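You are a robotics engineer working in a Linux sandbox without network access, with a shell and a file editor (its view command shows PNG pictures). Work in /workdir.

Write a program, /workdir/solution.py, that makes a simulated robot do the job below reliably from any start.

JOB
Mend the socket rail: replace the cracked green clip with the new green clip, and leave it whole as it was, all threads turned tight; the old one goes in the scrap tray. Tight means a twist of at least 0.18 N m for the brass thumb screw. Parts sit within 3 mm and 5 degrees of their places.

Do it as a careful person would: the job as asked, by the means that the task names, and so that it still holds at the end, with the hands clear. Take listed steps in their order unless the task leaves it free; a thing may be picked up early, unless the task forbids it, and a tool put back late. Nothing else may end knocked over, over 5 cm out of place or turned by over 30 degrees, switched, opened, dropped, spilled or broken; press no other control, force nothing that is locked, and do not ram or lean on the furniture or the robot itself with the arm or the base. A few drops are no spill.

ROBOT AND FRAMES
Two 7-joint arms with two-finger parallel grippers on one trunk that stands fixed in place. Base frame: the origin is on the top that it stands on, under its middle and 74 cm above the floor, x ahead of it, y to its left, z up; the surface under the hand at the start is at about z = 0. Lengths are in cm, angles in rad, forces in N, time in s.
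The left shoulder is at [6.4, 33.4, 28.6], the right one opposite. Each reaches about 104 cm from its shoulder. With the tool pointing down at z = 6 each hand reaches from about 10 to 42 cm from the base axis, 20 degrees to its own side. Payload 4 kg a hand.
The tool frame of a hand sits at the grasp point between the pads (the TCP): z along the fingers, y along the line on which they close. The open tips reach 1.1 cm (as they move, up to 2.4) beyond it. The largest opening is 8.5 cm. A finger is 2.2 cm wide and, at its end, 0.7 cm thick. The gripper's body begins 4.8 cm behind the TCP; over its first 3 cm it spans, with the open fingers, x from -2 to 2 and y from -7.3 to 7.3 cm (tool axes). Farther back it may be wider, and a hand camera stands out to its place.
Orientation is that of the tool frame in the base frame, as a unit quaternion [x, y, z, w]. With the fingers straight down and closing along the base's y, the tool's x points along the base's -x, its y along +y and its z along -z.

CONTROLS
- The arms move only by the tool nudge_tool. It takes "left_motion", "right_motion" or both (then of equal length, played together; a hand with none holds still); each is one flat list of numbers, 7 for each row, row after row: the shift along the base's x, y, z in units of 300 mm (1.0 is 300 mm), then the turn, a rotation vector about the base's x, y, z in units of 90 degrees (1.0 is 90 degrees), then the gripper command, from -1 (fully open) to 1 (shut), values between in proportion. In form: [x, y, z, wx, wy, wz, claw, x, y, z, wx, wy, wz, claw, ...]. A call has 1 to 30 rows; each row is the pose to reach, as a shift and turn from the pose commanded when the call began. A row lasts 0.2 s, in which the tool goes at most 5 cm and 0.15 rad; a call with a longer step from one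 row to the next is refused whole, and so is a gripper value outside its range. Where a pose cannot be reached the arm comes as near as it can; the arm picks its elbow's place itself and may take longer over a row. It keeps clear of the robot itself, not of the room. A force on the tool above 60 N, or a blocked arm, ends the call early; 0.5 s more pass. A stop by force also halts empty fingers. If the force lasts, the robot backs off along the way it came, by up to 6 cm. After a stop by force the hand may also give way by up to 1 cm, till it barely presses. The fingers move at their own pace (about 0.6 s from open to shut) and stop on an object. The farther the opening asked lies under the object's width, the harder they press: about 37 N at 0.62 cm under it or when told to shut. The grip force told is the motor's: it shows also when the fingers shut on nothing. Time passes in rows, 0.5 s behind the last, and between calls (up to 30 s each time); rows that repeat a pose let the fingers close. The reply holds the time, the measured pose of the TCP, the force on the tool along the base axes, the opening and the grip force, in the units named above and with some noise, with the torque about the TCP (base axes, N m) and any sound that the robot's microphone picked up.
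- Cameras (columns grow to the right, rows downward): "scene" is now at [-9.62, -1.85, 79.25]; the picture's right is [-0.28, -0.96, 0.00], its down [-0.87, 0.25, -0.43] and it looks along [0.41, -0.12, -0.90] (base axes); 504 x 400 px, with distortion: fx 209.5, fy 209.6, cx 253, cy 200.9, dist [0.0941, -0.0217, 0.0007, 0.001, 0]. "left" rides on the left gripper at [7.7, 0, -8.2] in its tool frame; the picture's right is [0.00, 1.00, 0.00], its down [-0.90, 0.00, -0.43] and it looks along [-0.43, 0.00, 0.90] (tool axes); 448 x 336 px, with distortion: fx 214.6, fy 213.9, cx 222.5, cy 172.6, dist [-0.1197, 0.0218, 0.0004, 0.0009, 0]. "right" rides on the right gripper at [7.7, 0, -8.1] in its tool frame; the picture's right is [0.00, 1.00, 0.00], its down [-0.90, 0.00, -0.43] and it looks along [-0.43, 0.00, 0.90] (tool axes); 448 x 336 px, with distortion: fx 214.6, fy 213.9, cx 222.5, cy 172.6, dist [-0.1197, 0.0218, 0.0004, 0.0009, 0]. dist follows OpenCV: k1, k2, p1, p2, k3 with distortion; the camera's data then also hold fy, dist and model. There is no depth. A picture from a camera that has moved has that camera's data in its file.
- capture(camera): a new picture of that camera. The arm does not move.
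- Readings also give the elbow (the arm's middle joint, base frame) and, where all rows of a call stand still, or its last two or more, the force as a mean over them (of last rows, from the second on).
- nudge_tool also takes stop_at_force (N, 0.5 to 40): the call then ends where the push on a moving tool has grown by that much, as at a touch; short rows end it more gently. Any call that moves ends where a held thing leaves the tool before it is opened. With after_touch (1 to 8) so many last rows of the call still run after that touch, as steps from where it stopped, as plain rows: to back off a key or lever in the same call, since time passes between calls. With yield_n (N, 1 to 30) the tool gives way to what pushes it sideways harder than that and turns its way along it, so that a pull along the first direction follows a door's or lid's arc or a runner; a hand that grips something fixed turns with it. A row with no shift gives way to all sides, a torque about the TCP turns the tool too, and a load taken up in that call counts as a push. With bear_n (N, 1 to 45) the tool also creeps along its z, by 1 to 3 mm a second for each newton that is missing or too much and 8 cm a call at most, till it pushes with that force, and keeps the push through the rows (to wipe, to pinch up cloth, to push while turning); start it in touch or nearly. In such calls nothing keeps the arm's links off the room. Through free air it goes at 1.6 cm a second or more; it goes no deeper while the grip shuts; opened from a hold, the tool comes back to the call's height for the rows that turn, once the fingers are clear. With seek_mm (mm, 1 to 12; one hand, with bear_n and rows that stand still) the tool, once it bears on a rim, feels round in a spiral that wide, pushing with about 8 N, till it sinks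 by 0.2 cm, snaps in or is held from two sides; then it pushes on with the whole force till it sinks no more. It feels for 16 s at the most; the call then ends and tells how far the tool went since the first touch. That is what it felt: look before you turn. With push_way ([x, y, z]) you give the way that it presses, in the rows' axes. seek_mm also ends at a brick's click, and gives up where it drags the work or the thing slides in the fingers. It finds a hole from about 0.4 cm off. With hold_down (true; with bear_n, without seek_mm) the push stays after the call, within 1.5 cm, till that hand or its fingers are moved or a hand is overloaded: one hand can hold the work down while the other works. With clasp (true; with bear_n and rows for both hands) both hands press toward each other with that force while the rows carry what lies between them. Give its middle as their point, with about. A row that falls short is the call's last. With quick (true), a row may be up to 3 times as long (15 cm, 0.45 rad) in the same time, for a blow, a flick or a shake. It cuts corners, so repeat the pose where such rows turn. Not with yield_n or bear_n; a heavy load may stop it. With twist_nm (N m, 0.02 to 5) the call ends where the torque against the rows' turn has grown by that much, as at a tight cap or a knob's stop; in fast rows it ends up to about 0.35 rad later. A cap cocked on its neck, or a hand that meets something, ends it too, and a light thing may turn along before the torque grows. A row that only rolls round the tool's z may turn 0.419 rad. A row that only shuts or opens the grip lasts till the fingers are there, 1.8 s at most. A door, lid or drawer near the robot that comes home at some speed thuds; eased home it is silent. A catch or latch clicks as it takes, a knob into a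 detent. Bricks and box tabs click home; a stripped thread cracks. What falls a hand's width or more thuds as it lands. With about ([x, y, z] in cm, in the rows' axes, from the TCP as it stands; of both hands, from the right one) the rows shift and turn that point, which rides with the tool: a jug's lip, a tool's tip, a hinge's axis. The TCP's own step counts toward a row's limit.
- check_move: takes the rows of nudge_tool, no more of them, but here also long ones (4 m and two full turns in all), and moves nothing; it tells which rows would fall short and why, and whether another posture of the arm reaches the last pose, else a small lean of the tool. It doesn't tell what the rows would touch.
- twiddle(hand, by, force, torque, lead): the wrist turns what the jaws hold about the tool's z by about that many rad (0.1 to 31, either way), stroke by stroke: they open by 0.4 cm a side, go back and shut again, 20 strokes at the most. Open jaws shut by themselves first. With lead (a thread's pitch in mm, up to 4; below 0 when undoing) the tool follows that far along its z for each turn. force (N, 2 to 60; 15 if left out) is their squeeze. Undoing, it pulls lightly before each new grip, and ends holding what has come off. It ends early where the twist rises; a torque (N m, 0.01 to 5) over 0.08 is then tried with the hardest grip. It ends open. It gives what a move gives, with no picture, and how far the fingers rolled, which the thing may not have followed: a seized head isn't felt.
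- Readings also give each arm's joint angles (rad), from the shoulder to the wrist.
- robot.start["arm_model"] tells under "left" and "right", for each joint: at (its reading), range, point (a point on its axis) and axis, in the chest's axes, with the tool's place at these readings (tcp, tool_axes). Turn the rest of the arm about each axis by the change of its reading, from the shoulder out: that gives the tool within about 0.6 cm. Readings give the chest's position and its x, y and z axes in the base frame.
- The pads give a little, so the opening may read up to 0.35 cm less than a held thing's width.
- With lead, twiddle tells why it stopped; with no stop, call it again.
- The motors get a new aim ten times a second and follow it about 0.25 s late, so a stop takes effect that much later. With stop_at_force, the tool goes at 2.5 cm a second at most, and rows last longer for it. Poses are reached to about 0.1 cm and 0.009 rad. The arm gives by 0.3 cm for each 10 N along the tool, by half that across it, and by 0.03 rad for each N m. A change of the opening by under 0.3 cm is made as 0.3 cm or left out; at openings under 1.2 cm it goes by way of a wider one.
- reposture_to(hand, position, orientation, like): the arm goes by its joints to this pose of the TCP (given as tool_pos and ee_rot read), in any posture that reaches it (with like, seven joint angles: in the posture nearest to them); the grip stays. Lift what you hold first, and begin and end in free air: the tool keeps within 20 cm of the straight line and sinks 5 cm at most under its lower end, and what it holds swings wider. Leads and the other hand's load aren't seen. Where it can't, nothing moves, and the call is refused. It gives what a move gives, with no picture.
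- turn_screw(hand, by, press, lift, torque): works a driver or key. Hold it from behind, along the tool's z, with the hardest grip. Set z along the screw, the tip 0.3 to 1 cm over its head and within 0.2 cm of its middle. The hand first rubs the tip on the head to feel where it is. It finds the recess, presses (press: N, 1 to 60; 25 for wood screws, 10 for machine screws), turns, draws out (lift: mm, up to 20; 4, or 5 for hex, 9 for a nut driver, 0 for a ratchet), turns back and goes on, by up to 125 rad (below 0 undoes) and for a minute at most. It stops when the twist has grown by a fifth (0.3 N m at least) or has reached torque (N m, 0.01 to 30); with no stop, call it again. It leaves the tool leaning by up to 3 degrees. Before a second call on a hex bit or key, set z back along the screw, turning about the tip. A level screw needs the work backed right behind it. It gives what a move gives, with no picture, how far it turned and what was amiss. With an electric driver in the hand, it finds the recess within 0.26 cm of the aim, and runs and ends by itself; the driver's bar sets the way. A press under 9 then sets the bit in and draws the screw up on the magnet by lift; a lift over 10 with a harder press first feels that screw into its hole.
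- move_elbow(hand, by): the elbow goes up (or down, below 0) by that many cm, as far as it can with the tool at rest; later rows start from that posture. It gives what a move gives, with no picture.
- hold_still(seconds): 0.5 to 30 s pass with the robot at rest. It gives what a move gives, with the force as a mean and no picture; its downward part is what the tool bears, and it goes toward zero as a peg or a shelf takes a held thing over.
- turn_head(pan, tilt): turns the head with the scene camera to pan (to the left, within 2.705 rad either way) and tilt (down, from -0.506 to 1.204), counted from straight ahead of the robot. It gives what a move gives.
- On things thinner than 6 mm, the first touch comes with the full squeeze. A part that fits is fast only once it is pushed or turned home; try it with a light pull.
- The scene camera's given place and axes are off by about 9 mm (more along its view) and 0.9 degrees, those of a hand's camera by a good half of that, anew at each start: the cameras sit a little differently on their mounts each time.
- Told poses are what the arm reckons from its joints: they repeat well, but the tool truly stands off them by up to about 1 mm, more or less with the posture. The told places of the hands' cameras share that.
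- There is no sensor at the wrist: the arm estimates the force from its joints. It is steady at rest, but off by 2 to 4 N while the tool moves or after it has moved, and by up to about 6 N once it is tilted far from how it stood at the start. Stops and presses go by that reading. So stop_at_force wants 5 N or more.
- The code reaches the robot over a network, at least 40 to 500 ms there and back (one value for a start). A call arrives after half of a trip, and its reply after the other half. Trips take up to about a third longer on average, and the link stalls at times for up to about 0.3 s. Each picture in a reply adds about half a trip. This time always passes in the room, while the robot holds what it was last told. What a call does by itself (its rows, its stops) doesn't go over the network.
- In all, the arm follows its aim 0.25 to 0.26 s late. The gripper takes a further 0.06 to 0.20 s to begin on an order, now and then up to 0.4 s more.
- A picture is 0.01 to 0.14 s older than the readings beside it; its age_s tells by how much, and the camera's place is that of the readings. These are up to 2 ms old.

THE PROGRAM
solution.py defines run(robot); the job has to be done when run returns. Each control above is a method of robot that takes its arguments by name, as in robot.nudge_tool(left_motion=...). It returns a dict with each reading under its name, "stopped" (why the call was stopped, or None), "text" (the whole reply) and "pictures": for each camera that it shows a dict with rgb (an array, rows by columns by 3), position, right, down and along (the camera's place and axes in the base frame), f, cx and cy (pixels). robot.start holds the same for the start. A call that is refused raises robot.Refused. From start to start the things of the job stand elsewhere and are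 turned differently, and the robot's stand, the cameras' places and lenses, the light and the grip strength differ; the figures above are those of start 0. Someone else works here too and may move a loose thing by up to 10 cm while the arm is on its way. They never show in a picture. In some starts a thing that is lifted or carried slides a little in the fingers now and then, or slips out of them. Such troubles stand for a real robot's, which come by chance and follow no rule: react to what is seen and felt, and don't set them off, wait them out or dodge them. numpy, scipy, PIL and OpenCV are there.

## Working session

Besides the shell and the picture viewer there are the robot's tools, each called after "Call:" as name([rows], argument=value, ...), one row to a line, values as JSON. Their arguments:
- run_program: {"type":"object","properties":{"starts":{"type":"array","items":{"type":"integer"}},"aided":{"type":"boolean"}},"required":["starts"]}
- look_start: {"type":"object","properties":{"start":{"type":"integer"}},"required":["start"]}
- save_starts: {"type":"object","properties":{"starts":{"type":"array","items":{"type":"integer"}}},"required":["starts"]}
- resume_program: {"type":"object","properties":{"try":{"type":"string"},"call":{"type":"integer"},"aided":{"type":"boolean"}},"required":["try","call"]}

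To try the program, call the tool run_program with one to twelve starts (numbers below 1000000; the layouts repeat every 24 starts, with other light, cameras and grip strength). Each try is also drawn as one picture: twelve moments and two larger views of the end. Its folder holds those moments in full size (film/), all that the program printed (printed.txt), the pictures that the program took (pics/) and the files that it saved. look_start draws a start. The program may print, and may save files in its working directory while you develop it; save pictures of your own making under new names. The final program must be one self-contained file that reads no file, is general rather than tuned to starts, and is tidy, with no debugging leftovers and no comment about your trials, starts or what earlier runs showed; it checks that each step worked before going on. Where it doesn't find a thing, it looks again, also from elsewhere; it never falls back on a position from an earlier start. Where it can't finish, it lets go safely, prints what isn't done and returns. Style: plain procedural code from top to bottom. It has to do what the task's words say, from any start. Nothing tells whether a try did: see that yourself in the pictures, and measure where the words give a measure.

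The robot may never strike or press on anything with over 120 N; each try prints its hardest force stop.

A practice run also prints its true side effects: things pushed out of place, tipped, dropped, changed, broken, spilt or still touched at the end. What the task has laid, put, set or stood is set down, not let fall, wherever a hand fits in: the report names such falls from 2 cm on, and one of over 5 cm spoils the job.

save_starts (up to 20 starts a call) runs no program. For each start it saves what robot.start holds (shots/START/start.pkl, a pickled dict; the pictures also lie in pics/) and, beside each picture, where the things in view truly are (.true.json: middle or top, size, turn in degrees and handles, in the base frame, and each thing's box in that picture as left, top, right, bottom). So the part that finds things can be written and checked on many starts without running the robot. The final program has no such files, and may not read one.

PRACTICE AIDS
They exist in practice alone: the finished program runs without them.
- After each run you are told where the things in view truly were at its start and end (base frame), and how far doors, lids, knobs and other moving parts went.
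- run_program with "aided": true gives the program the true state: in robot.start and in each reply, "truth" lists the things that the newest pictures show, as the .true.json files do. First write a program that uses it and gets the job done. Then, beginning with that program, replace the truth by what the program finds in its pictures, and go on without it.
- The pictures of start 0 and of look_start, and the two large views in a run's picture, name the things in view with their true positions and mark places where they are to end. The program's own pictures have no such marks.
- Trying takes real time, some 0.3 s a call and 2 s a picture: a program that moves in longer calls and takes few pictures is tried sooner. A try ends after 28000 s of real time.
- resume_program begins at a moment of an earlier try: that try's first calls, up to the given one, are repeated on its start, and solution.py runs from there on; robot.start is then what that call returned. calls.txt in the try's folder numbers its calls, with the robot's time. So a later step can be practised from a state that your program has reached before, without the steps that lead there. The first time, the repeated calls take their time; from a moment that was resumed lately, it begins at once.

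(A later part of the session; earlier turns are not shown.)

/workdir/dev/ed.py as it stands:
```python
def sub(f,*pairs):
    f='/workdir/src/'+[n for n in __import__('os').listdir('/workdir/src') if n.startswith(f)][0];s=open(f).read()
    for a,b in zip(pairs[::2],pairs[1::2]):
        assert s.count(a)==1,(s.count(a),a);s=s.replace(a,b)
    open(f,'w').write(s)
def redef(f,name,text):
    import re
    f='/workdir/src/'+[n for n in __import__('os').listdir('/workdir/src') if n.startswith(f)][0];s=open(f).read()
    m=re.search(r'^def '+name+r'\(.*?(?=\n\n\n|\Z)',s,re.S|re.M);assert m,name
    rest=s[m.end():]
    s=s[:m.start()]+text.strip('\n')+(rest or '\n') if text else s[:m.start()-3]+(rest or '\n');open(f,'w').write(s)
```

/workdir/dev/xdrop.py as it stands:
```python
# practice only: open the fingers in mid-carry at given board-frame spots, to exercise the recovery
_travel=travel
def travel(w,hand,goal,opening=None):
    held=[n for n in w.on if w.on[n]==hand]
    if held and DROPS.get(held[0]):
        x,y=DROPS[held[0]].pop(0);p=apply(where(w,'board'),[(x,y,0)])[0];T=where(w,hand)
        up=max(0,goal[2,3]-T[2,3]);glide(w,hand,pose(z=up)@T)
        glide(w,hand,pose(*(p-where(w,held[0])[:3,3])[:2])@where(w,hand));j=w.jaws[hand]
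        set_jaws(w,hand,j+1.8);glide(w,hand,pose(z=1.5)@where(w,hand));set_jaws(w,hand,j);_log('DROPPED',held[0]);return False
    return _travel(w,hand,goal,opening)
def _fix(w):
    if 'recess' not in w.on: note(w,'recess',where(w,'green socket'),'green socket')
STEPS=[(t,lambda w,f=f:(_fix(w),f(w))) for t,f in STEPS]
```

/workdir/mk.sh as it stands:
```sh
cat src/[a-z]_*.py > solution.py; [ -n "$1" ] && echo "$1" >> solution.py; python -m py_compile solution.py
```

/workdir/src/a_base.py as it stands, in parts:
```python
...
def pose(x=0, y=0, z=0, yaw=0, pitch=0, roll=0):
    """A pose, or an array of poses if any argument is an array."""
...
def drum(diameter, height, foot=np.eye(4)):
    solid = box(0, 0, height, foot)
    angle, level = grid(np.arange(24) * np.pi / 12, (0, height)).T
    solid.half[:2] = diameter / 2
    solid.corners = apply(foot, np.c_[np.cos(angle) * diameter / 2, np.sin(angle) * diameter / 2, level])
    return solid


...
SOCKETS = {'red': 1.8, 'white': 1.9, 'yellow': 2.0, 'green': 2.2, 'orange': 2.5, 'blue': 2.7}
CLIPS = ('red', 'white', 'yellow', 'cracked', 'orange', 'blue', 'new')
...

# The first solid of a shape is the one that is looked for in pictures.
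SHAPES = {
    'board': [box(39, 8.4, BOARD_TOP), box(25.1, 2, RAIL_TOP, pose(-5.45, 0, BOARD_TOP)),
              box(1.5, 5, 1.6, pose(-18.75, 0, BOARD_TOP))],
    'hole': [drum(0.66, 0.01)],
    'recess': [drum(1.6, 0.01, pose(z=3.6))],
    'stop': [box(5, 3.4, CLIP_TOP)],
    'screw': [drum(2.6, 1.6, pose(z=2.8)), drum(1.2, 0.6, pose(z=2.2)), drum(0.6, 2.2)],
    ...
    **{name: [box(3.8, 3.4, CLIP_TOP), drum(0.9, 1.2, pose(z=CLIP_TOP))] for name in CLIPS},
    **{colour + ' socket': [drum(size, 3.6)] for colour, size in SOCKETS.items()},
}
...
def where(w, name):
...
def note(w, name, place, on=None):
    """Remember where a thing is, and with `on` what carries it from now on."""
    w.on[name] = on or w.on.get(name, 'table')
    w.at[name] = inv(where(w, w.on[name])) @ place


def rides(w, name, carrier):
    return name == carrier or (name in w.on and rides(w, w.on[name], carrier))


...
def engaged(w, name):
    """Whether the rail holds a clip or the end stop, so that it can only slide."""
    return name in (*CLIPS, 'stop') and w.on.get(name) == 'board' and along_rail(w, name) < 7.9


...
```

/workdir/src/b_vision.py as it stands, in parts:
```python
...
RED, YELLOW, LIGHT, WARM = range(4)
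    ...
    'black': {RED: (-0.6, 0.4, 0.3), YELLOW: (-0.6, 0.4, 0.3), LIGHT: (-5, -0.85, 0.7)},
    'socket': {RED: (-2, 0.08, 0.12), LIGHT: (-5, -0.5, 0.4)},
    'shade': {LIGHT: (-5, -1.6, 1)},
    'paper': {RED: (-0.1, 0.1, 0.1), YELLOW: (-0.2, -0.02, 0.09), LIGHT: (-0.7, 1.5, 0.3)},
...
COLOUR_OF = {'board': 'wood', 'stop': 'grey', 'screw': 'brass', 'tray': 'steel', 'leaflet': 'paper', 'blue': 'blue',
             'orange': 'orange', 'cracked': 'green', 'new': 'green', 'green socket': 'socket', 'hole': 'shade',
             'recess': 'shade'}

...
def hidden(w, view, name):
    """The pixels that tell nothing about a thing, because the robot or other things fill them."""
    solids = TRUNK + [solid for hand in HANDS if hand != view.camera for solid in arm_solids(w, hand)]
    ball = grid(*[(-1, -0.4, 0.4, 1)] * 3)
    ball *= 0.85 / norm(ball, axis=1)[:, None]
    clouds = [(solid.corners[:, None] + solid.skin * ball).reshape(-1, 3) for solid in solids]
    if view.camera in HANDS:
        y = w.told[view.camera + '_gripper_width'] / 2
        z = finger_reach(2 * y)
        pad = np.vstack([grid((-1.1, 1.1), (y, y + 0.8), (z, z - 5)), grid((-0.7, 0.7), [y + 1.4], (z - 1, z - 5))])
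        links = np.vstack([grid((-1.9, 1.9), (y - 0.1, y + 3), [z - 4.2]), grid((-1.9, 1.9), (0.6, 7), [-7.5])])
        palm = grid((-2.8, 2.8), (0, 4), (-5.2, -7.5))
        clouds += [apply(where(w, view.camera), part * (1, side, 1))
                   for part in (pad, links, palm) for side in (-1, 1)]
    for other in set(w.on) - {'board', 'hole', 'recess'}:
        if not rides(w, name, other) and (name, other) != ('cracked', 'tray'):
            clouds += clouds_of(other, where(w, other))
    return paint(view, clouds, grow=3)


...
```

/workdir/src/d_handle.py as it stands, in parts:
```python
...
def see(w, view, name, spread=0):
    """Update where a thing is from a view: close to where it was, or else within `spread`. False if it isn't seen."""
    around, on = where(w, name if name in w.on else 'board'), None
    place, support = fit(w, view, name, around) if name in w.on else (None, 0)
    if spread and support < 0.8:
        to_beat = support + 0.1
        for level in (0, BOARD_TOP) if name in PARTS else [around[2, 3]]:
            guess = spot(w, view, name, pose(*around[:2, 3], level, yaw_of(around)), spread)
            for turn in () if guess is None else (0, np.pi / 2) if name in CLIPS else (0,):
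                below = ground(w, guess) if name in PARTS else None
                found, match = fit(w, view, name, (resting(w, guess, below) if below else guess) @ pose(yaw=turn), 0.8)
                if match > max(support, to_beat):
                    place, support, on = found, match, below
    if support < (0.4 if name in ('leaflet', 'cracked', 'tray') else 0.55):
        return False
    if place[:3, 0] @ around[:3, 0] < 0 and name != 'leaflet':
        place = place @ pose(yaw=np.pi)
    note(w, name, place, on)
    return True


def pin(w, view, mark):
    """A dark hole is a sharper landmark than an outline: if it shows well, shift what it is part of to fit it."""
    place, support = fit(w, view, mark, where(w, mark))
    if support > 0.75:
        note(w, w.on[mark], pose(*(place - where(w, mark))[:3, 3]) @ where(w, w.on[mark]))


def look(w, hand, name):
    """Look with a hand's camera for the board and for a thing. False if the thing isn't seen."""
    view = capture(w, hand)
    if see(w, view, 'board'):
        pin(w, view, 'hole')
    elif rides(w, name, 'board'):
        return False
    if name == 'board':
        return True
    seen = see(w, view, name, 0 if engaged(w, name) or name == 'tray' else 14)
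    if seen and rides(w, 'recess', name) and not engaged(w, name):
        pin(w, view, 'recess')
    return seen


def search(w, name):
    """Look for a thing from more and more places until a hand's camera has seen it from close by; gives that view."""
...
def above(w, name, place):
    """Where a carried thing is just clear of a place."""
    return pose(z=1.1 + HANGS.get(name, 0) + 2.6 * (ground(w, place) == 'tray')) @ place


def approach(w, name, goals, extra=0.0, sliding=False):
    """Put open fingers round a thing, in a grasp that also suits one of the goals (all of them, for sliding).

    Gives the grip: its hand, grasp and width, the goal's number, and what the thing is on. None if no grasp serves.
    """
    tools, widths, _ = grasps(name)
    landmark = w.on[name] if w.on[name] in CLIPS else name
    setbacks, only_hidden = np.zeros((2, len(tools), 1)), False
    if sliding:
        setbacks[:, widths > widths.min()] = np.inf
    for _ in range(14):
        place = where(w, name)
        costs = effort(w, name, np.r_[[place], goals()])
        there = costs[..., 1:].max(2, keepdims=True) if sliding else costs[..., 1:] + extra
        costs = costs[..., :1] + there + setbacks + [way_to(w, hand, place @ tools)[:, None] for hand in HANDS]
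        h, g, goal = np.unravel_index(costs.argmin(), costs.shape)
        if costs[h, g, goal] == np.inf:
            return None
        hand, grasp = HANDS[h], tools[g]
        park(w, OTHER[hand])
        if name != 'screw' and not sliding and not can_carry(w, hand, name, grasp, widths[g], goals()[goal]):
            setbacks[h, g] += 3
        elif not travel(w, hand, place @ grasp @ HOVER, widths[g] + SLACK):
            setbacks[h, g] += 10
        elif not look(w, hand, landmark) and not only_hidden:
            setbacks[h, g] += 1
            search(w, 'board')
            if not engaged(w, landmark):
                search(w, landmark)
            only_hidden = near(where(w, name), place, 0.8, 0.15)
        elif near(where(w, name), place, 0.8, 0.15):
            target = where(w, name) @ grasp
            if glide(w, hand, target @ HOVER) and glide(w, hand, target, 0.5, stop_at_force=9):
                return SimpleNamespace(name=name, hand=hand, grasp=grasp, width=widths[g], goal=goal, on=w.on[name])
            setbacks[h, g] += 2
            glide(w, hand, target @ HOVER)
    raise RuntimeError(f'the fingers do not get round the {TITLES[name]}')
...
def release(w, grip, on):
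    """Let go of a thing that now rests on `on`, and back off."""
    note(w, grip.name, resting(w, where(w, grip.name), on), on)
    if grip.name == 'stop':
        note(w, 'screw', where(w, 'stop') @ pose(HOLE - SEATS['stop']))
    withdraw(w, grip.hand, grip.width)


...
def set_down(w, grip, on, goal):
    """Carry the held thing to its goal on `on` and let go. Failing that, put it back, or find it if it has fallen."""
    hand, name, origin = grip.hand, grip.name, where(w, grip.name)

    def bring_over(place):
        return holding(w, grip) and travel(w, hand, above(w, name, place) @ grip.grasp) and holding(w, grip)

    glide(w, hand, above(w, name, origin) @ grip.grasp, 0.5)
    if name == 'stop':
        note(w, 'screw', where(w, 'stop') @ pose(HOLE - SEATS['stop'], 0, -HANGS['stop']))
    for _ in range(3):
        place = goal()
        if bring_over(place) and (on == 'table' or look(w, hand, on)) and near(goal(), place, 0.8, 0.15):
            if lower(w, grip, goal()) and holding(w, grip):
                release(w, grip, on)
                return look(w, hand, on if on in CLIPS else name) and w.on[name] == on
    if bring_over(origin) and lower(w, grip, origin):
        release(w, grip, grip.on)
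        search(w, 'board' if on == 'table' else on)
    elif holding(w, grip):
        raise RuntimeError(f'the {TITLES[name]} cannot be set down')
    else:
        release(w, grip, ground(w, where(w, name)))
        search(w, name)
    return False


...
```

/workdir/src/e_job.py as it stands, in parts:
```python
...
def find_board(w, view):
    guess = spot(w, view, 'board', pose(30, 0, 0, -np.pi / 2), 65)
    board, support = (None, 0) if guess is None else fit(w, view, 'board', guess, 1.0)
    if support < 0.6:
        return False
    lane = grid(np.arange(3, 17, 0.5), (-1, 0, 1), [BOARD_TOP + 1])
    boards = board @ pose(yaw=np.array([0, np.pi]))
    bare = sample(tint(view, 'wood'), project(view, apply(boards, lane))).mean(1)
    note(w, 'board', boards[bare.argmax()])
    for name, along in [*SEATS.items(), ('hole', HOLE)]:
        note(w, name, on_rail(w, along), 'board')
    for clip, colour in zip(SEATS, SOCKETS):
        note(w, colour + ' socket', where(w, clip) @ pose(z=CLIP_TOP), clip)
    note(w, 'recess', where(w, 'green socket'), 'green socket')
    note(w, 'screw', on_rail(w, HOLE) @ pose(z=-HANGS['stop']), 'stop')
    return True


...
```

View /workdir/pics/a.png

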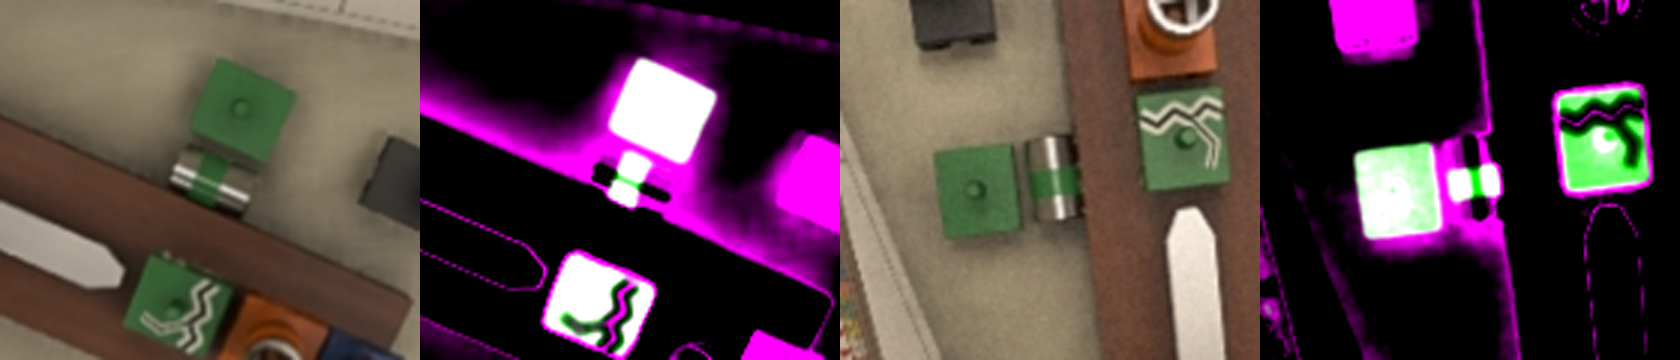

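```bash
cd /workdir; python - <<'E'
exec(open('/workdir/dev/ed.py').read())
sub('a',"""    'recess': [drum(1.6, 0.01, pose(z=3.6))],
""","","""    **{colour + ' socket': [drum(size, 3.6)] for colour, size in SOCKETS.items()},""","""    **{name + ' socket': [drum(size - 0.6, 0.01, pose(z=3.6)), drum(size, 3.6)] for name, size in SOCKETS.items()},""",
"is looked for in pictures.","is looked for in pictures; of a socket, that is its dark mouth.")
sub('b',"""    'socket': {RED: (-2, 0.08, 0.12), LIGHT: (-5, -0.5, 0.4)},
""","","""'green socket': 'socket', 'hole': 'shade',
             'recess': 'shade'}""","'green socket': 'shade', 'hole': 'shade'}",", 'recess'}","}")
sub('d',"""    if seen and rides(w, 'recess', name) and not engaged(w, name):
        pin(w, view, 'recess')""","""    if seen and w.on['green socket'] == name and not engaged(w, name):
        pin(w, view, 'green socket')""","shift what it is part of to fit it","shift what carries it to fit it")
sub('e',"""    note(w, 'recess', where(w, 'green socket'), 'green socket')
""","")
redef('d','ground','''
def ground(w, name, place):
    """What a loose part rests on at this place."""
    for clip in ('cracked', 'new') if name == 'green socket' else ():
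        if norm((where(w, clip) - place)[:2, 3]) < 0.8:
            return clip
    for below in ('board', 'tray'):
        if below in w.on and all(abs(inv(where(w, below)) @ place)[:2, 3] < SHAPES[below][0].half[:2]):
            return below
    return 'table'


def landmark(w, name):
    """What to look at in order to find a thing: for a socket on a clip, that clip."""
    return w.on[name] if w.on[name] in CLIPS else name
''')
sub('d',"ground(w, guess)","ground(w, name, guess)","ground(w, place) == 'tray'","ground(w, name, place) == 'tray'",
"""        release(w, grip, ground(w, where(w, name)))
        search(w, name)""","""        release(w, grip, ground(w, name, where(w, name)))
        search(w, landmark(w, name))""","return look(w, hand, on if on in CLIPS else name) and","return look(w, hand, landmark(w, name)) and",
"""    landmark = w.on[name] if w.on[name] in CLIPS else name
""","","""        place = where(w, name)
        costs = effort""","""        place, mark = where(w, name), landmark(w, name)
        costs = effort""","look(w, hand, landmark) and","look(w, hand, mark) and","""            if not engaged(w, landmark):
                search(w, landmark)""","""            if not engaged(w, mark):
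                search(w, mark)""")
s=open('dev/xdrop.py').read();open('dev/xdrop.py','w').write(s[:s.index('def _fix')])
E
bash mk.sh
```

```text
(no output)
```

Call:
run_program(starts=[240,241,242,243,248,249,250,252,253,255,256,260], aided=true)

```text
start 240: the program ran to its end; ended at 400 s after 138 calls; force stops 0; side effects: none; picture: runs/027_start240/film.png
truly, at the start (base frame, cm): socket rail board middle [19.7, -17.6, 1.9], turned -72.0 degrees; red clip middle [14.6, -2.3, 3.6], turned -72.0 degrees; red-banded socket middle [14.6, -2.3, 5.6], turned -72.0 degrees; white clip middle [15.8, -5.9, 3.6], turned -72.0 degrees; white-banded socket middle [15.8, -5.9, 5.6], turned -72.0 degrees; yellow clip middle [17.0, -9.5, 3.6], turned -72.0 degrees; yellow-banded socket middle [17.0, -9.5, 5.6], turned -72.0 degrees; green clip middle [-3.0, -17.8, 1.4], turned -61.0 degrees; green-banded socket middle [18.2, -13.2, 5.6], turned -72.0 degrees; orange clip middle [19.4, -16.8, 3.6], turned -72.0 degrees; orange-banded socket middle [19.4, -16.8, 5.6], turned -72.0 degrees; blue clip middle [20.6, -20.4, 3.6], turned -72.0 degrees; blue-banded socket middle [20.6, -20.4, 5.6], turned -72.0 degrees; end stop middle [22.0, -24.6, 3.0], turned -72.0 degrees; brass thumb screw middle [22.3, -25.7, 3.8], turned -72.0 degrees; cracked green clip middle [18.2, -13.2, 3.6], turned -72.0 degrees
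truly, at the end (base frame, cm): socket rail board middle [19.7, -17.6, 1.9], turned -72.0 degrees; red clip middle [14.6, -2.3, 3.6], turned -72.0 degrees; red-banded socket middle [14.6, -2.3, 5.6], turned -72.0 degrees; white clip middle [15.8, -5.9, 3.6], turned -72.0 degrees; white-banded socket middle [15.8, -5.9, 5.6], turned -72.0 degrees; yellow clip middle [17.0, -9.5, 3.6], turned -72.0 degrees; yellow-banded socket middle [17.0, -9.5, 5.6], turned -72.0 degrees; green clip middle [29.7, -20.6, 1.4], turned -71.0 degrees; green-banded socket middle [22.7, -27.0, 5.6], turned -72.0 degrees; orange clip middle [24.2, -31.3, 3.6], turned -71.0 degrees; orange-banded socket middle [24.1, -31.3, 5.6], turned -72.0 degrees; blue clip middle [25.3, -35.0, 3.6], turned -71.0 degrees; blue-banded socket middle [25.3, -35.0, 5.6], turned -71.0 degrees; end stop middle [32.7, -29.0, 0.8], turned -72.0 degrees; brass thumb screw middle [32.9, -30.0, 2.2], turned 68.0 degrees; cracked green clip middle [22.7, -27.0, 3.6], turned -72.0 degrees
Stopped because the green socket cannot be brought to its place. Not done: move the socket to the new clip; scrap the cracked clip; slide the clips on; put the end stop back; tighten the thumb screw; check the rail; take the hands clear

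start 241: the program ran to its end; ended at 484 s after 207 calls; force stops 0; side effects: none; picture: runs/027_start241/film.png
truly, at the start (base frame, cm): socket rail board middle [33.3, -25.6, 1.9], turned -52.0 degrees; red clip middle [23.4, -12.9, 3.6], turned -52.0 degrees; red-banded socket middle [23.4, -12.9, 5.6], turned -52.0 degrees; white clip middle [25.7, -15.9, 3.6], turned -52.0 degrees; white-banded socket middle [25.7, -15.9, 5.6], turned -52.0 degrees; yellow clip middle [28.1, -18.9, 3.6], turned -52.0 degrees; yellow-banded socket middle [28.1, -18.9, 5.6], turned -52.0 degrees; green clip middle [2.4, -15.3, 1.4], turned -12.0 degrees; green-banded socket middle [30.4, -21.9, 5.6], turned -52.0 degrees; orange clip middle [32.8, -24.9, 3.6], turned -52.0 degrees; orange-banded socket middle [32.8, -24.9, 5.6], turned -52.0 degrees; blue clip middle [35.2, -27.9, 3.6], turned -52.0 degrees; blue-banded socket middle [35.2, -27.9, 5.6], turned -52.0 degrees; end stop middle [37.9, -31.4, 3.0], turned -52.0 degrees; brass thumb screw middle [38.6, -32.2, 3.8], turned -52.0 degrees; cracked green clip middle [30.4, -21.9, 3.6], turned -52.0 degrees
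truly, at the end (base frame, cm): socket rail board middle [33.3, -25.6, 1.9], turned -52.0 degrees; red clip middle [23.3, -12.9, 3.6], turned -52.0 degrees; red-banded socket middle [23.3, -12.9, 5.6], turned -52.0 degrees; white clip middle [25.7, -15.9, 3.6], turned -52.0 degrees; white-banded socket middle [25.7, -15.9, 5.6], turned -52.0 degrees; yellow clip middle [28.0, -18.9, 3.6], turned -52.0 degrees; yellow-banded socket middle [28.0, -18.9, 5.6], turned -52.0 degrees; green clip middle [43.9, -24.9, 1.4], turned -52.0 degrees; green-banded socket middle [39.7, -32.9, 5.6], turned -52.0 degrees; orange clip middle [42.1, -36.9, 3.6], turned -51.0 degrees; orange-banded socket middle [42.1, -36.9, 5.6], turned -51.0 degrees; blue clip middle [44.5, -39.9, 3.6], turned -52.0 degrees; blue-banded socket middle [44.5, -39.9, 5.6], turned -52.0 degrees; end stop middle [51.1, -34.4, 0.8], turned -52.0 degrees; brass thumb screw middle [51.8, -35.2, 2.2], turned 94.0 degrees; cracked green clip middle [39.6, -32.9, 3.6], turned -52.0 degrees
Stopped because the green socket cannot be gripped. Not done: move the socket to the new clip; scrap the cracked clip; slide the clips on; put the end stop back; tighten the thumb screw; check the rail; take the hands clear

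start 242: the program ran to its end; ended at 500 s after 212 calls; force stops 0; side effects: none; picture: runs/027_start242/film.png
truly, at the start (base frame, cm): socket rail board middle [32.1, -28.4, 1.9], turned -43.0 degrees; red clip middle [20.3, -17.5, 3.6], turned -43.0 degrees; red-banded socket middle [20.3, -17.5, 5.6], turned -43.0 degrees; white clip middle [23.1, -20.0, 3.6], turned -43.0 degrees; white-banded socket middle [23.1, -20.0, 5.6], turned -43.0 degrees; yellow clip middle [25.9, -22.6, 3.6], turned -43.0 degrees; yellow-banded socket middle [25.9, -22.6, 5.6], turned -43.0 degrees; green clip middle [6.7, -13.7, 1.4], turned -65.0 degrees; green-banded socket middle [28.7, -25.2, 5.6], turned -43.0 degrees; orange clip middle [31.5, -27.8, 3.6], turned -43.0 degrees; orange-banded socket middle [31.5, -27.8, 5.6], turned -43.0 degrees; blue clip middle [34.3, -30.4, 3.6], turned -43.0 degrees; blue-banded socket middle [34.3, -30.4, 5.6], turned -43.0 degrees; end stop middle [37.5, -33.4, 3.0], turned -43.0 degrees; brass thumb screw middle [38.3, -34.2, 3.8], turned -43.0 degrees; cracked green clip middle [28.7, -25.2, 3.6], turned -43.0 degrees
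truly, at the end (base frame, cm): socket rail board middle [32.1, -28.4, 1.9], turned -43.0 degrees; red clip middle [20.3, -17.5, 3.6], turned -43.0 degrees; red-banded socket middle [20.3, -17.5, 5.6], turned -43.0 degrees; white clip middle [23.1, -20.0, 3.6], turned -43.0 degrees; white-banded socket middle [23.1, -20.0, 5.6], turned -43.0 degrees; yellow clip middle [25.9, -22.6, 3.6], turned -43.0 degrees; yellow-banded socket middle [25.9, -22.6, 5.6], turned -43.0 degrees; green clip middle [42.6, -26.2, 1.4], turned -43.0 degrees; green-banded socket middle [40.0, -34.4, 5.6], turned -41.0 degrees; orange clip middle [42.6, -38.1, 3.6], turned -43.0 degrees; orange-banded socket middle [42.6, -38.1, 5.6], turned -43.0 degrees; blue clip middle [45.6, -40.8, 3.6], turned -43.0 degrees; blue-banded socket middle [45.5, -40.8, 5.6], turned -43.0 degrees; end stop middle [51.5, -34.1, 0.8], turned -43.0 degrees; brass thumb screw middle [52.3, -34.9, 2.2], turned 108.0 degrees; cracked green clip middle [40.0, -34.4, 3.6], turned -42.0 degrees
Stopped because the green socket cannot be gripped. Not done: move the socket to the new clip; scrap the cracked clip; slide the clips on; put the end stop back; tighten the thumb screw; check the rail; take the hands clear

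start 243: the program ran to its end; ended at 478 s after 193 calls; force stops 0; side effects: none; picture: runs/027_start243/film.png
truly, at the start (base frame, cm): socket rail board middle [44.6, 30.9, 1.9], turned -117.0 degrees; red clip middle [51.9, 45.3, 3.6], turned -117.0 degrees; red-banded socket middle [51.9, 45.3, 5.6], turned -117.0 degrees; white clip middle [50.2, 41.9, 3.6], turned -117.0 degrees; white-banded socket middle [50.2, 41.9, 5.6], turned -117.0 degrees; yellow clip middle [48.4, 38.5, 3.6], turned -117.0 degrees; yellow-banded socket middle [48.4, 38.5, 5.6], turned -117.0 degrees; green clip middle [45.9, 56.2, 1.4], turned -147.0 degrees; green-banded socket middle [46.7, 35.1, 5.6], turned -117.0 degrees; orange clip middle [45.0, 31.7, 3.6], turned -117.0 degrees; orange-banded socket middle [45.0, 31.7, 5.6], turned -117.0 degrees; blue clip middle [43.3, 28.3, 3.6], turned -117.0 degrees; blue-banded socket middle [43.3, 28.3, 5.6], turned -117.0 degrees; end stop middle [41.2, 24.3, 3.0], turned -117.0 degrees; brass thumb screw middle [40.7, 23.3, 3.8], turned -117.0 degrees; cracked green clip middle [46.7, 35.1, 3.6], turned -117.0 degrees
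truly, at the end (base frame, cm): socket rail board middle [44.6, 30.9, 1.9], turned -117.0 degrees; red clip middle [51.9, 45.3, 3.6], turned -117.0 degrees; red-banded socket middle [51.9, 45.3, 5.6], turned -117.0 degrees; white clip middle [50.2, 41.9, 3.6], turned -117.0 degrees; white-banded socket middle [50.2, 41.9, 5.6], turned -117.0 degrees; yellow clip middle [48.4, 38.5, 3.6], turned -117.0 degrees; yellow-banded socket middle [48.4, 38.5, 5.6], turned -117.0 degrees; green clip middle [35.5, 32.2, 1.4], turned -117.0 degrees; green-banded socket middle [40.1, 22.4, 5.6], turned -117.0 degrees; orange clip middle [38.0, 18.3, 3.6], turned -117.0 degrees; orange-banded socket middle [38.0, 18.2, 5.6], turned -117.0 degrees; blue clip middle [36.2, 14.7, 3.6], turned -118.0 degrees; blue-banded socket middle [36.2, 14.7, 5.6], turned -118.0 degrees; end stop middle [29.9, 21.5, 0.8], turned -117.0 degrees; brass thumb screw middle [29.4, 20.6, 2.2], turned 33.0 degrees; cracked green clip middle [40.0, 22.3, 3.6], turned -118.0 degrees
Stopped because the green socket cannot be gripped. Not done: move the socket to the new clip; scrap the cracked clip; slide the clips on; put the end stop back; tighten the thumb screw; check the rail; take the hands clear

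start 248: the program ran to its end; ended at 560 s after 198 calls; force stops 0; side effects: none; picture: runs/027_start248/film.png
truly, at the start (base frame, cm): socket rail board middle [30.0, 39.8, 1.9], turned -90.0 degrees; red clip middle [30.2, 55.9, 3.6], turned -90.0 degrees; red-banded socket middle [30.2, 55.9, 5.6], turned -90.0 degrees; white clip middle [30.1, 52.1, 3.6], turned -90.0 degrees; white-banded socket middle [30.1, 52.1, 5.6], turned -90.0 degrees; yellow clip middle [30.1, 48.3, 3.6], turned -90.0 degrees; yellow-banded socket middle [30.1, 48.3, 5.6], turned -90.0 degrees; green clip middle [5.9, 43.8, 1.4], turned -110.0 degrees; green-banded socket middle [30.1, 44.4, 5.6], turned -90.0 degrees; orange clip middle [30.0, 40.6, 3.6], turned -90.0 degrees; orange-banded socket middle [30.0, 40.6, 5.6], turned -90.0 degrees; blue clip middle [30.0, 36.8, 3.6], turned -90.0 degrees; blue-banded socket middle [30.0, 36.8, 5.6], turned -90.0 degrees; end stop middle [30.0, 32.4, 3.0], turned -90.0 degrees; brass thumb screw middle [29.9, 31.3, 3.8], turned -90.0 degrees; cracked green clip middle [30.1, 44.4, 3.6], turned -90.0 degrees
truly, at the end (base frame, cm): socket rail board middle [30.0, 39.8, 1.9], turned -91.0 degrees; red clip middle [30.1, 55.8, 3.6], turned -90.0 degrees; red-banded socket middle [30.1, 55.8, 5.6], turned -90.0 degrees; white clip middle [30.1, 52.0, 3.6], turned -91.0 degrees; white-banded socket middle [30.1, 52.0, 5.6], turned -91.0 degrees; yellow clip middle [30.1, 48.2, 3.6], turned -91.0 degrees; yellow-banded socket middle [30.1, 48.2, 5.6], turned -91.0 degrees; green clip middle [21.2, 37.1, 1.4], turned -91.0 degrees; green-banded socket middle [29.4, 30.1, 5.6], turned -89.0 degrees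; orange clip middle [29.8, 25.3, 3.6], turned -90.0 degrees; orange-banded socket middle [29.9, 25.4, 5.6], turned -91.0 degrees; blue clip middle [29.8, 21.5, 3.6], turned -91.0 degrees; blue-banded socket middle [29.9, 21.5, 5.6], turned -90.0 degrees; end stop middle [21.1, 21.8, 0.8], turned -91.0 degrees; brass thumb screw middle [21.1, 20.7, 2.2], turned 29.0 degrees; cracked green clip middle [29.4, 30.1, 3.6], turned -90.0 degrees
Stopped because the green socket cannot be gripped. Not done: move the socket to the new clip; scrap the cracked clip; slide the clips on; put the end stop back; tighten the thumb screw; check the rail; take the hands clear

start 249: the program ran to its end; ended at 420 s after 150 calls; force stops 0; side effects: none; picture: runs/027_start249/film.png
truly, at the start (base frame, cm): socket rail board middle [43.7, 34.0, 1.9], turned -129.0 degrees; red clip middle [53.9, 46.5, 3.6], turned -129.0 degrees; red-banded socket middle [53.9, 46.5, 5.6], turned -129.0 degrees; white clip middle [51.5, 43.5, 3.6], turned -129.0 degrees; white-banded socket middle [51.5, 43.5, 5.6], turned -129.0 degrees; yellow clip middle [49.1, 40.6, 3.6], turned -129.0 degrees; yellow-banded socket middle [49.1, 40.6, 5.6], turned -129.0 degrees; green clip middle [35.7, 48.2, 1.4], turned -137.0 degrees; green-banded socket middle [46.7, 37.6, 5.6], turned -129.0 degrees; orange clip middle [44.3, 34.7, 3.6], turned -129.0 degrees; orange-banded socket middle [44.3, 34.7, 5.6], turned -129.0 degrees; blue clip middle [41.8, 31.7, 3.6], turned -129.0 degrees; blue-banded socket middle [41.8, 31.7, 5.6], turned -129.0 degrees; end stop middle [39.0, 28.3, 3.0], turned -129.0 degrees; brass thumb screw middle [38.3, 27.4, 3.8], turned -129.0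 degrees; cracked green clip middle [46.7, 37.6, 3.6], turned -129.0 degrees
truly, at the end (base frame, cm): socket rail board middle [43.7, 34.0, 1.9], turned -129.0 degrees; red clip middle [53.9, 46.5, 3.6], turned -129.0 degrees; red-banded socket middle [53.9, 46.5, 5.6], turned -129.0 degrees; white clip middle [51.5, 43.5, 3.6], turned -129.0 degrees; white-banded socket middle [51.5, 43.5, 5.6], turned -129.0 degrees; yellow clip middle [49.1, 40.6, 3.6], turned -129.0 degrees; yellow-banded socket middle [49.1, 40.6, 5.6], turned -129.0 degrees; green clip middle [35.1, 37.3, 1.4], turned 51.0 degrees; green-banded socket middle [37.6, 26.4, 5.6], turned -129.0 degrees; orange clip middle [34.8, 23.0, 3.6], turned -129.0 degrees; orange-banded socket middle [34.8, 22.9, 5.6], turned -129.0 degrees; blue clip middle [32.2, 19.9, 3.6], turned -130.0 degrees; blue-banded socket middle [32.2, 19.9, 5.6], turned -130.0 degrees; end stop middle [25.7, 25.5, 0.8], turned -129.0 degrees; brass thumb screw middle [25.0, 24.6, 2.2], turned -12.0 degrees; cracked green clip middle [37.6, 26.4, 3.6], turned -129.0 degrees
Stopped because the green socket cannot be brought to its place. Not done: move the socket to the new clip; scrap the cracked clip; slide the clips on; put the end stop back; tighten the thumb screw; check the rail; take the hands clear

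start 250: the program ran to its end; ended at 586 s after 219 calls; force stops 0; side effects: none; picture: runs/027_start250/film.png
truly, at the start (base frame, cm): socket rail board middle [30.8, -28.1, 1.9], turned -29.0 degrees; red clip middle [16.7, -20.3, 3.6], turned -29.0 degrees; red-banded socket middle [16.7, -20.3, 5.6], turned -29.0 degrees; white clip middle [20.1, -22.1, 3.6], turned -29.0 degrees; white-banded socket middle [20.1, -22.1, 5.6], turned -29.0 degrees; yellow clip middle [23.4, -24.0, 3.6], turned -29.0 degrees; yellow-banded socket middle [23.4, -24.0, 5.6], turned -29.0 degrees; green clip middle [1.9, -19.6, 1.4], turned -38.0 degrees; green-banded socket middle [26.7, -25.8, 5.6], turned -29.0 degrees; orange clip middle [30.1, -27.6, 3.6], turned -29.0 degrees; orange-banded socket middle [30.1, -27.6, 5.6], turned -29.0 degrees; blue clip middle [33.4, -29.5, 3.6], turned -29.0 degrees; blue-banded socket middle [33.4, -29.5, 5.6], turned -29.0 degrees; end stop middle [37.3, -31.6, 3.0], turned -29.0 degrees; brass thumb screw middle [38.3, -32.2, 3.8], turned -29.0 degrees; cracked green clip middle [26.7, -25.8, 3.6], turned -29.0 degrees
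truly, at the end (base frame, cm): socket rail board middle [30.8, -27.9, 1.9], turned -29.0 degrees; red clip middle [16.7, -20.2, 3.6], turned -29.0 degrees; red-banded socket middle [16.7, -20.2, 5.6], turned -29.0 degrees; white clip middle [20.0, -22.1, 3.6], turned -29.0 degrees; white-banded socket middle [20.0, -22.1, 5.6], turned -29.0 degrees; yellow clip middle [23.4, -23.9, 3.6], turned -29.0 degrees; yellow-banded socket middle [23.4, -23.9, 5.6], turned -29.0 degrees; green clip middle [40.3, -23.2, 1.4], turned -29.0 degrees; green-banded socket middle [39.6, -32.7, 5.6], turned -29.0 degrees; orange clip middle [43.3, -34.7, 3.6], turned -28.0 degrees; orange-banded socket middle [43.3, -34.7, 5.6], turned -28.0 degrees; blue clip middle [46.9, -36.6, 3.6], turned -28.0 degrees; blue-banded socket middle [46.9, -36.7, 5.6], turned -28.0 degrees; end stop middle [42.4, -44.3, 0.8], turned -29.0 degrees; brass thumb screw middle [43.3, -44.8, 2.2], turned 125.0 degrees; cracked green clip middle [39.6, -32.7, 3.6], turned -29.0 degrees
Stopped because the green socket cannot be gripped. Not done: move the socket to the new clip; scrap the cracked clip; slide the clips on; put the end stop back; tighten the thumb screw; check the rail; take the hands clear

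start 252: the program ran to its end; ended at 549 s after 212 calls; force stops 0; side effects: none; picture: runs/027_start252/film.png
truly, at the start (base frame, cm): socket rail board middle [27.7, -26.8, 1.9], turned -76.0 degrees; red clip middle [23.8, -11.2, 3.6], turned -76.0 degrees; red-banded socket middle [23.8, -11.2, 5.6], turned -76.0 degrees; white clip middle [24.7, -14.8, 3.6], turned -76.0 degrees; white-banded socket middle [24.7, -14.8, 5.6], turned -76.0 degrees; yellow clip middle [25.6, -18.5, 3.6], turned -76.0 degrees; yellow-banded socket middle [25.6, -18.5, 5.6], turned -76.0 degrees; green clip middle [6.4, -9.0, 1.4], turned -67.0 degrees; green-banded socket middle [26.6, -22.2, 5.6], turned -76.0 degrees; orange clip middle [27.5, -25.9, 3.6], turned -76.0 degrees; orange-banded socket middle [27.5, -25.9, 5.6], turned -76.0 degrees; blue clip middle [28.5, -29.6, 3.6], turned -76.0 degrees; blue-banded socket middle [28.5, -29.6, 5.6], turned -76.0 degrees; end stop middle [29.6, -33.9, 3.0], turned -76.0 degrees; brass thumb screw middle [29.8, -35.0, 3.8], turned -76.0 degrees; cracked green clip middle [26.6, -22.2, 3.6], turned -76.0 degrees
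truly, at the end (base frame, cm): socket rail board middle [27.5, -26.8, 1.9], turned -76.0 degrees; red clip middle [23.7, -11.2, 3.6], turned -76.0 degrees; red-banded socket middle [23.7, -11.2, 5.6], turned -76.0 degrees; white clip middle [24.6, -14.9, 3.6], turned -76.0 degrees; white-banded socket middle [24.6, -14.9, 5.6], turned -76.0 degrees; yellow clip middle [25.5, -18.6, 3.6], turned -76.0 degrees; yellow-banded socket middle [25.5, -18.6, 5.6], turned -76.0 degrees; green clip middle [20.5, -34.7, 1.4], turned -77.0 degrees; green-banded socket middle [29.1, -36.0, 5.6], turned -77.0 degrees; orange clip middle [30.9, -40.8, 3.6], turned -76.0 degrees; orange-banded socket middle [30.9, -40.8, 5.6], turned -76.0 degrees; blue clip middle [31.8, -44.7, 3.6], turned -77.0 degrees; blue-banded socket middle [31.8, -44.7, 5.6], turned -77.0 degrees; end stop middle [40.1, -42.2, 0.8], turned -76.0 degrees; brass thumb screw middle [40.3, -43.2, 2.2], turned 87.0 degrees; cracked green clip middle [29.2, -36.1, 3.6], turned -77.0 degrees
Stopped because the green socket cannot be gripped. Not done: move the socket to the new clip; scrap the cracked clip; slide the clips on; put the end stop back; tighten the thumb screw; check the rail; take the hands clear

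start 253: the program ran to its end; ended at 530 s after 190 calls; force stops 0; side effects: none; picture: runs/027_start253/film.png
truly, at the start (base frame, cm): socket rail board middle [35.3, 30.0, 1.9], turned -120.0 degrees; red clip middle [43.3, 44.1, 3.6], turned -120.0 degrees; red-banded socket middle [43.3, 44.1, 5.6], turned -120.0 degrees; white clip middle [41.4, 40.7, 3.6], turned -120.0 degrees; white-banded socket middle [41.4, 40.7, 5.6], turned -120.0 degrees; yellow clip middle [39.5, 37.4, 3.6], turned -120.0 degrees; yellow-banded socket middle [39.5, 37.4, 5.6], turned -120.0 degrees; green clip middle [22.6, 43.7, 1.4], turned -90.0 degrees; green-banded socket middle [37.6, 34.1, 5.6], turned -120.0 degrees; orange clip middle [35.8, 30.8, 3.6], turned -120.0 degrees; orange-banded socket middle [35.8, 30.8, 5.6], turned -120.0 degrees; blue clip middle [33.9, 27.5, 3.6], turned -120.0 degrees; blue-banded socket middle [33.9, 27.5, 5.6], turned -120.0 degrees; end stop middle [31.7, 23.6, 3.0], turned -120.0 degrees; brass thumb screw middle [31.2, 22.7, 3.8], turned -120.0 degrees; cracked green clip middle [37.6, 34.1, 3.6], turned -120.0 degrees
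truly, at the end (base frame, cm): socket rail board middle [35.2, 30.1, 1.9], turned -120.0 degrees; red clip middle [43.2, 44.0, 3.6], turned -120.0 degrees; red-banded socket middle [43.2, 44.0, 5.6], turned -120.0 degrees; white clip middle [41.3, 40.7, 3.6], turned -120.0 degrees; white-banded socket middle [41.3, 40.7, 5.6], turned -120.0 degrees; yellow clip middle [39.4, 37.4, 3.6], turned -120.0 degrees; yellow-banded socket middle [39.4, 37.4, 5.6], turned -120.0 degrees; green clip middle [24.7, 29.1, 1.4], turned -120.0 degrees; green-banded socket middle [30.3, 21.7, 5.6], turned -119.0 degrees; orange clip middle [28.1, 17.7, 3.6], turned -120.0 degrees; orange-banded socket middle [28.1, 17.7, 5.6], turned -120.0 degrees; blue clip middle [26.2, 14.2, 3.6], turned -120.0 degrees; blue-banded socket middle [26.2, 14.2, 5.6], turned -120.0 degrees; end stop middle [20.1, 21.1, 0.8], turned -120.0 degrees; brass thumb screw middle [19.6, 20.0, 2.2], turned 45.0 degrees; cracked green clip middle [30.3, 21.7, 3.6], turned -119.0 degrees
Stopped because the green socket cannot be gripped. Not done: move the socket to the new clip; scrap the cracked clip; slide the clips on; put the end stop back; tighten the thumb screw; check the rail; take the hands clear

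start 255: the program ran to its end; ended at 478 s after 200 calls; force stops 0; side effects: none; picture: runs/027_start255/film.png
truly, at the start (base frame, cm): socket rail board middle [23.3, 12.4, 1.9], turned -98.0 degrees; red clip middle [25.5, 28.4, 3.6], turned -98.0 degrees; red-banded socket middle [25.5, 28.4, 5.6], turned -98.0 degrees; white clip middle [25.0, 24.6, 3.6], turned -98.0 degrees; white-banded socket middle [25.0, 24.6, 5.6], turned -98.0 degrees; yellow clip middle [24.5, 20.8, 3.6], turned -98.0 degrees; yellow-banded socket middle [24.5, 20.8, 5.6], turned -98.0 degrees; green clip middle [8.5, 10.0, 1.4], turned -85.0 degrees; green-banded socket middle [23.9, 17.1, 5.6], turned -98.0 degrees; orange clip middle [23.4, 13.3, 3.6], turned -98.0 degrees; orange-banded socket middle [23.4, 13.3, 5.6], turned -98.0 degrees; blue clip middle [22.9, 9.5, 3.6], turned -98.0 degrees; blue-banded socket middle [22.9, 9.5, 5.6], turned -98.0 degrees; end stop middle [22.2, 5.1, 3.0], turned -98.0 degrees; brass thumb screw middle [22.1, 4.0, 3.8], turned -98.0 degrees; cracked green clip middle [23.9, 17.1, 3.6], turned -98.0 degrees
truly, at the end (base frame, cm): socket rail board middle [23.2, 12.4, 1.9], turned -98.0 degrees; red clip middle [25.5, 28.3, 3.6], turned -98.0 degrees; red-banded socket middle [25.5, 28.3, 5.6], turned -98.0 degrees; white clip middle [25.0, 24.6, 3.6], turned -98.0 degrees; white-banded socket middle [25.0, 24.6, 5.6], turned -98.0 degrees; yellow clip middle [24.4, 20.8, 3.6], turned -98.0 degrees; yellow-banded socket middle [24.4, 20.8, 5.6], turned -98.0 degrees; green clip middle [13.7, 7.7, 1.4], turned -98.0 degrees; green-banded socket middle [21.7, 2.8, 5.6], turned -98.0 degrees; orange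 clip middle [21.2, -1.8, 3.6], turned -98.0 degrees; orange-banded socket middle [21.2, -1.8, 5.6], turned -98.0 degrees; blue clip middle [20.6, -5.7, 3.6], turned -98.0 degrees; blue-banded socket middle [20.6, -5.7, 5.6], turned -98.0 degrees; end stop middle [29.2, -6.5, 0.8], turned -98.0 degrees; brass thumb screw middle [29.0, -7.6, 2.2], turned 49.0 degrees; cracked green clip middle [21.8, 2.8, 3.6], turned -98.0 degrees
Stopped because the green socket cannot be gripped. Not done: move the socket to the new clip; scrap the cracked clip; slide the clips on; put the end stop back; tighten the thumb screw; check the rail; take the hands clear

start 256: the program ran to its end; ended at 534 s after 196 calls; force stops 0; side effects: none; picture: runs/027_start256/film.png
truly, at the start (base frame, cm): socket rail board middle [42.0, 34.4, 1.9], turned -133.0 degrees; red clip middle [52.9, 46.2, 3.6], turned -133.0 degrees; red-banded socket middle [52.9, 46.2, 5.6], turned -133.0 degrees; white clip middle [50.3, 43.4, 3.6], turned -133.0 degrees; white-banded socket middle [50.3, 43.4, 5.6], turned -133.0 degrees; yellow clip middle [47.7, 40.6, 3.6], turned -133.0 degrees; yellow-banded socket middle [47.7, 40.6, 5.6], turned -133.0 degrees; green clip middle [33.6, 51.3, 1.4], turned -142.0 degrees; green-banded socket middle [45.1, 37.8, 5.6], turned -133.0 degrees; orange clip middle [42.5, 35.0, 3.6], turned -133.0 degrees; orange-banded socket middle [42.5, 35.0, 5.6], turned -133.0 degrees; blue clip middle [40.0, 32.2, 3.6], turned -133.0 degrees; blue-banded socket middle [40.0, 32.2, 5.6], turned -133.0 degrees; end stop middle [36.9, 28.9, 3.0], turned -133.0 degrees; brass thumb screw middle [36.2, 28.1, 3.8], turned -133.0 degrees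; cracked green clip middle [45.1, 37.8, 3.6], turned -133.0 degrees
truly, at the end (base frame, cm): socket rail board middle [42.0, 34.3, 1.9], turned -133.0 degrees; red clip middle [52.9, 46.1, 3.6], turned -133.0 degrees; red-banded socket middle [52.9, 46.1, 5.6], turned -133.0 degrees; white clip middle [50.3, 43.3, 3.6], turned -133.0 degrees; white-banded socket middle [50.3, 43.3, 5.6], turned -133.0 degrees; yellow clip middle [47.7, 40.5, 3.6], turned -133.0 degrees; yellow-banded socket middle [47.7, 40.5, 5.6], turned -133.0 degrees; green clip middle [35.7, 40.2, 1.4], turned -133.0 degrees; green-banded socket middle [35.5, 27.2, 5.6], turned -133.0 degrees; orange clip middle [32.2, 23.7, 3.6], turned -133.0 degrees; orange-banded socket middle [32.3, 23.7, 5.6], turned -133.0 degrees; blue clip middle [29.5, 20.8, 3.6], turned -133.0 degrees; blue-banded socket middle [29.4, 20.8, 5.6], turned -133.0 degrees; end stop middle [25.1, 29.0, 0.8], turned -133.0 degrees; brass thumb screw middle [24.1, 28.1, 2.2], turned 76.0 degrees; cracked green clip middle [35.5, 27.1, 3.6], turned -132.0 degrees
Stopped because the green socket cannot be gripped. Not done: move the socket to the new clip; scrap the cracked clip; slide the clips on; put the end stop back; tighten the thumb screw; check the rail; take the hands clear

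start 260: the program ran to its end; ended at 508 s after 204 calls; force stops 0; side effects: none; picture: runs/027_start260/film.png
truly, at the start (base frame, cm): socket rail board middle [23.4, -31.9, 1.9], turned -41.0 degrees; red clip middle [11.3, -21.3, 3.6], turned -41.0 degrees; red-banded socket middle [11.3, -21.3, 5.6], turned -41.0 degrees; white clip middle [14.1, -23.8, 3.6], turned -41.0 degrees; white-banded socket middle [14.1, -23.8, 5.6], turned -41.0 degrees; yellow clip middle [17.0, -26.3, 3.6], turned -41.0 degrees; yellow-banded socket middle [17.0, -26.3, 5.6], turned -41.0 degrees; green clip middle [-5.1, -23.0, 1.4], turned -24.0 degrees; green-banded socket middle [19.9, -28.8, 5.6], turned -41.0 degrees; orange clip middle [22.7, -31.3, 3.6], turned -41.0 degrees; orange-banded socket middle [22.7, -31.3, 5.6], turned -41.0 degrees; blue clip middle [25.6, -33.8, 3.6], turned -41.0 degrees; blue-banded socket middle [25.6, -33.8, 5.6], turned -41.0 degrees; end stop middle [28.9, -36.8, 3.0], turned -41.0 degrees; brass thumb screw middle [29.8, -37.5, 3.8], turned -41.0 degrees; cracked green clip middle [19.9, -28.8, 3.6], turned -41.0 degrees
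truly, at the end (base frame, cm): socket rail board middle [23.3, -32.0, 1.9], turned -42.0 degrees; red clip middle [11.2, -21.3, 3.6], turned -42.0 degrees; red-banded socket middle [11.2, -21.3, 5.6], turned -42.0 degrees; white clip middle [14.1, -23.8, 3.6], turned -42.0 degrees; white-banded socket middle [14.1, -23.8, 5.6], turned -42.0 degrees; yellow clip middle [16.9, -26.3, 3.6], turned -42.0 degrees; yellow-banded socket middle [16.9, -26.4, 5.6], turned -42.0 degrees; green clip middle [33.7, -29.4, 1.4], turned -41.0 degrees; green-banded socket middle [30.3, -38.4, 5.6], turned -42.0 degrees; orange clip middle [33.9, -41.4, 3.6], turned -42.0 degrees; orange-banded socket middle [33.9, -41.3, 5.6], turned -42.0 degrees; blue clip middle [37.1, -44.2, 3.6], turned -42.0 degrees; blue-banded socket middle [37.1, -44.1, 5.6], turned -42.0 degrees; end stop middle [31.1, -50.3, 0.8], turned -41.0 degrees; brass thumb screw middle [32.0, -51.0, 2.2], turned 124.0 degrees; cracked green clip middle [30.3, -38.4, 3.6], turned -42.0 degrees
Stopped because the green socket cannot be gripped. Not done: move the socket to the new clip; scrap the cracked clip; slide the clips on; put the end stop back; tighten the thumb screw; check the rail; take the hands clear
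```

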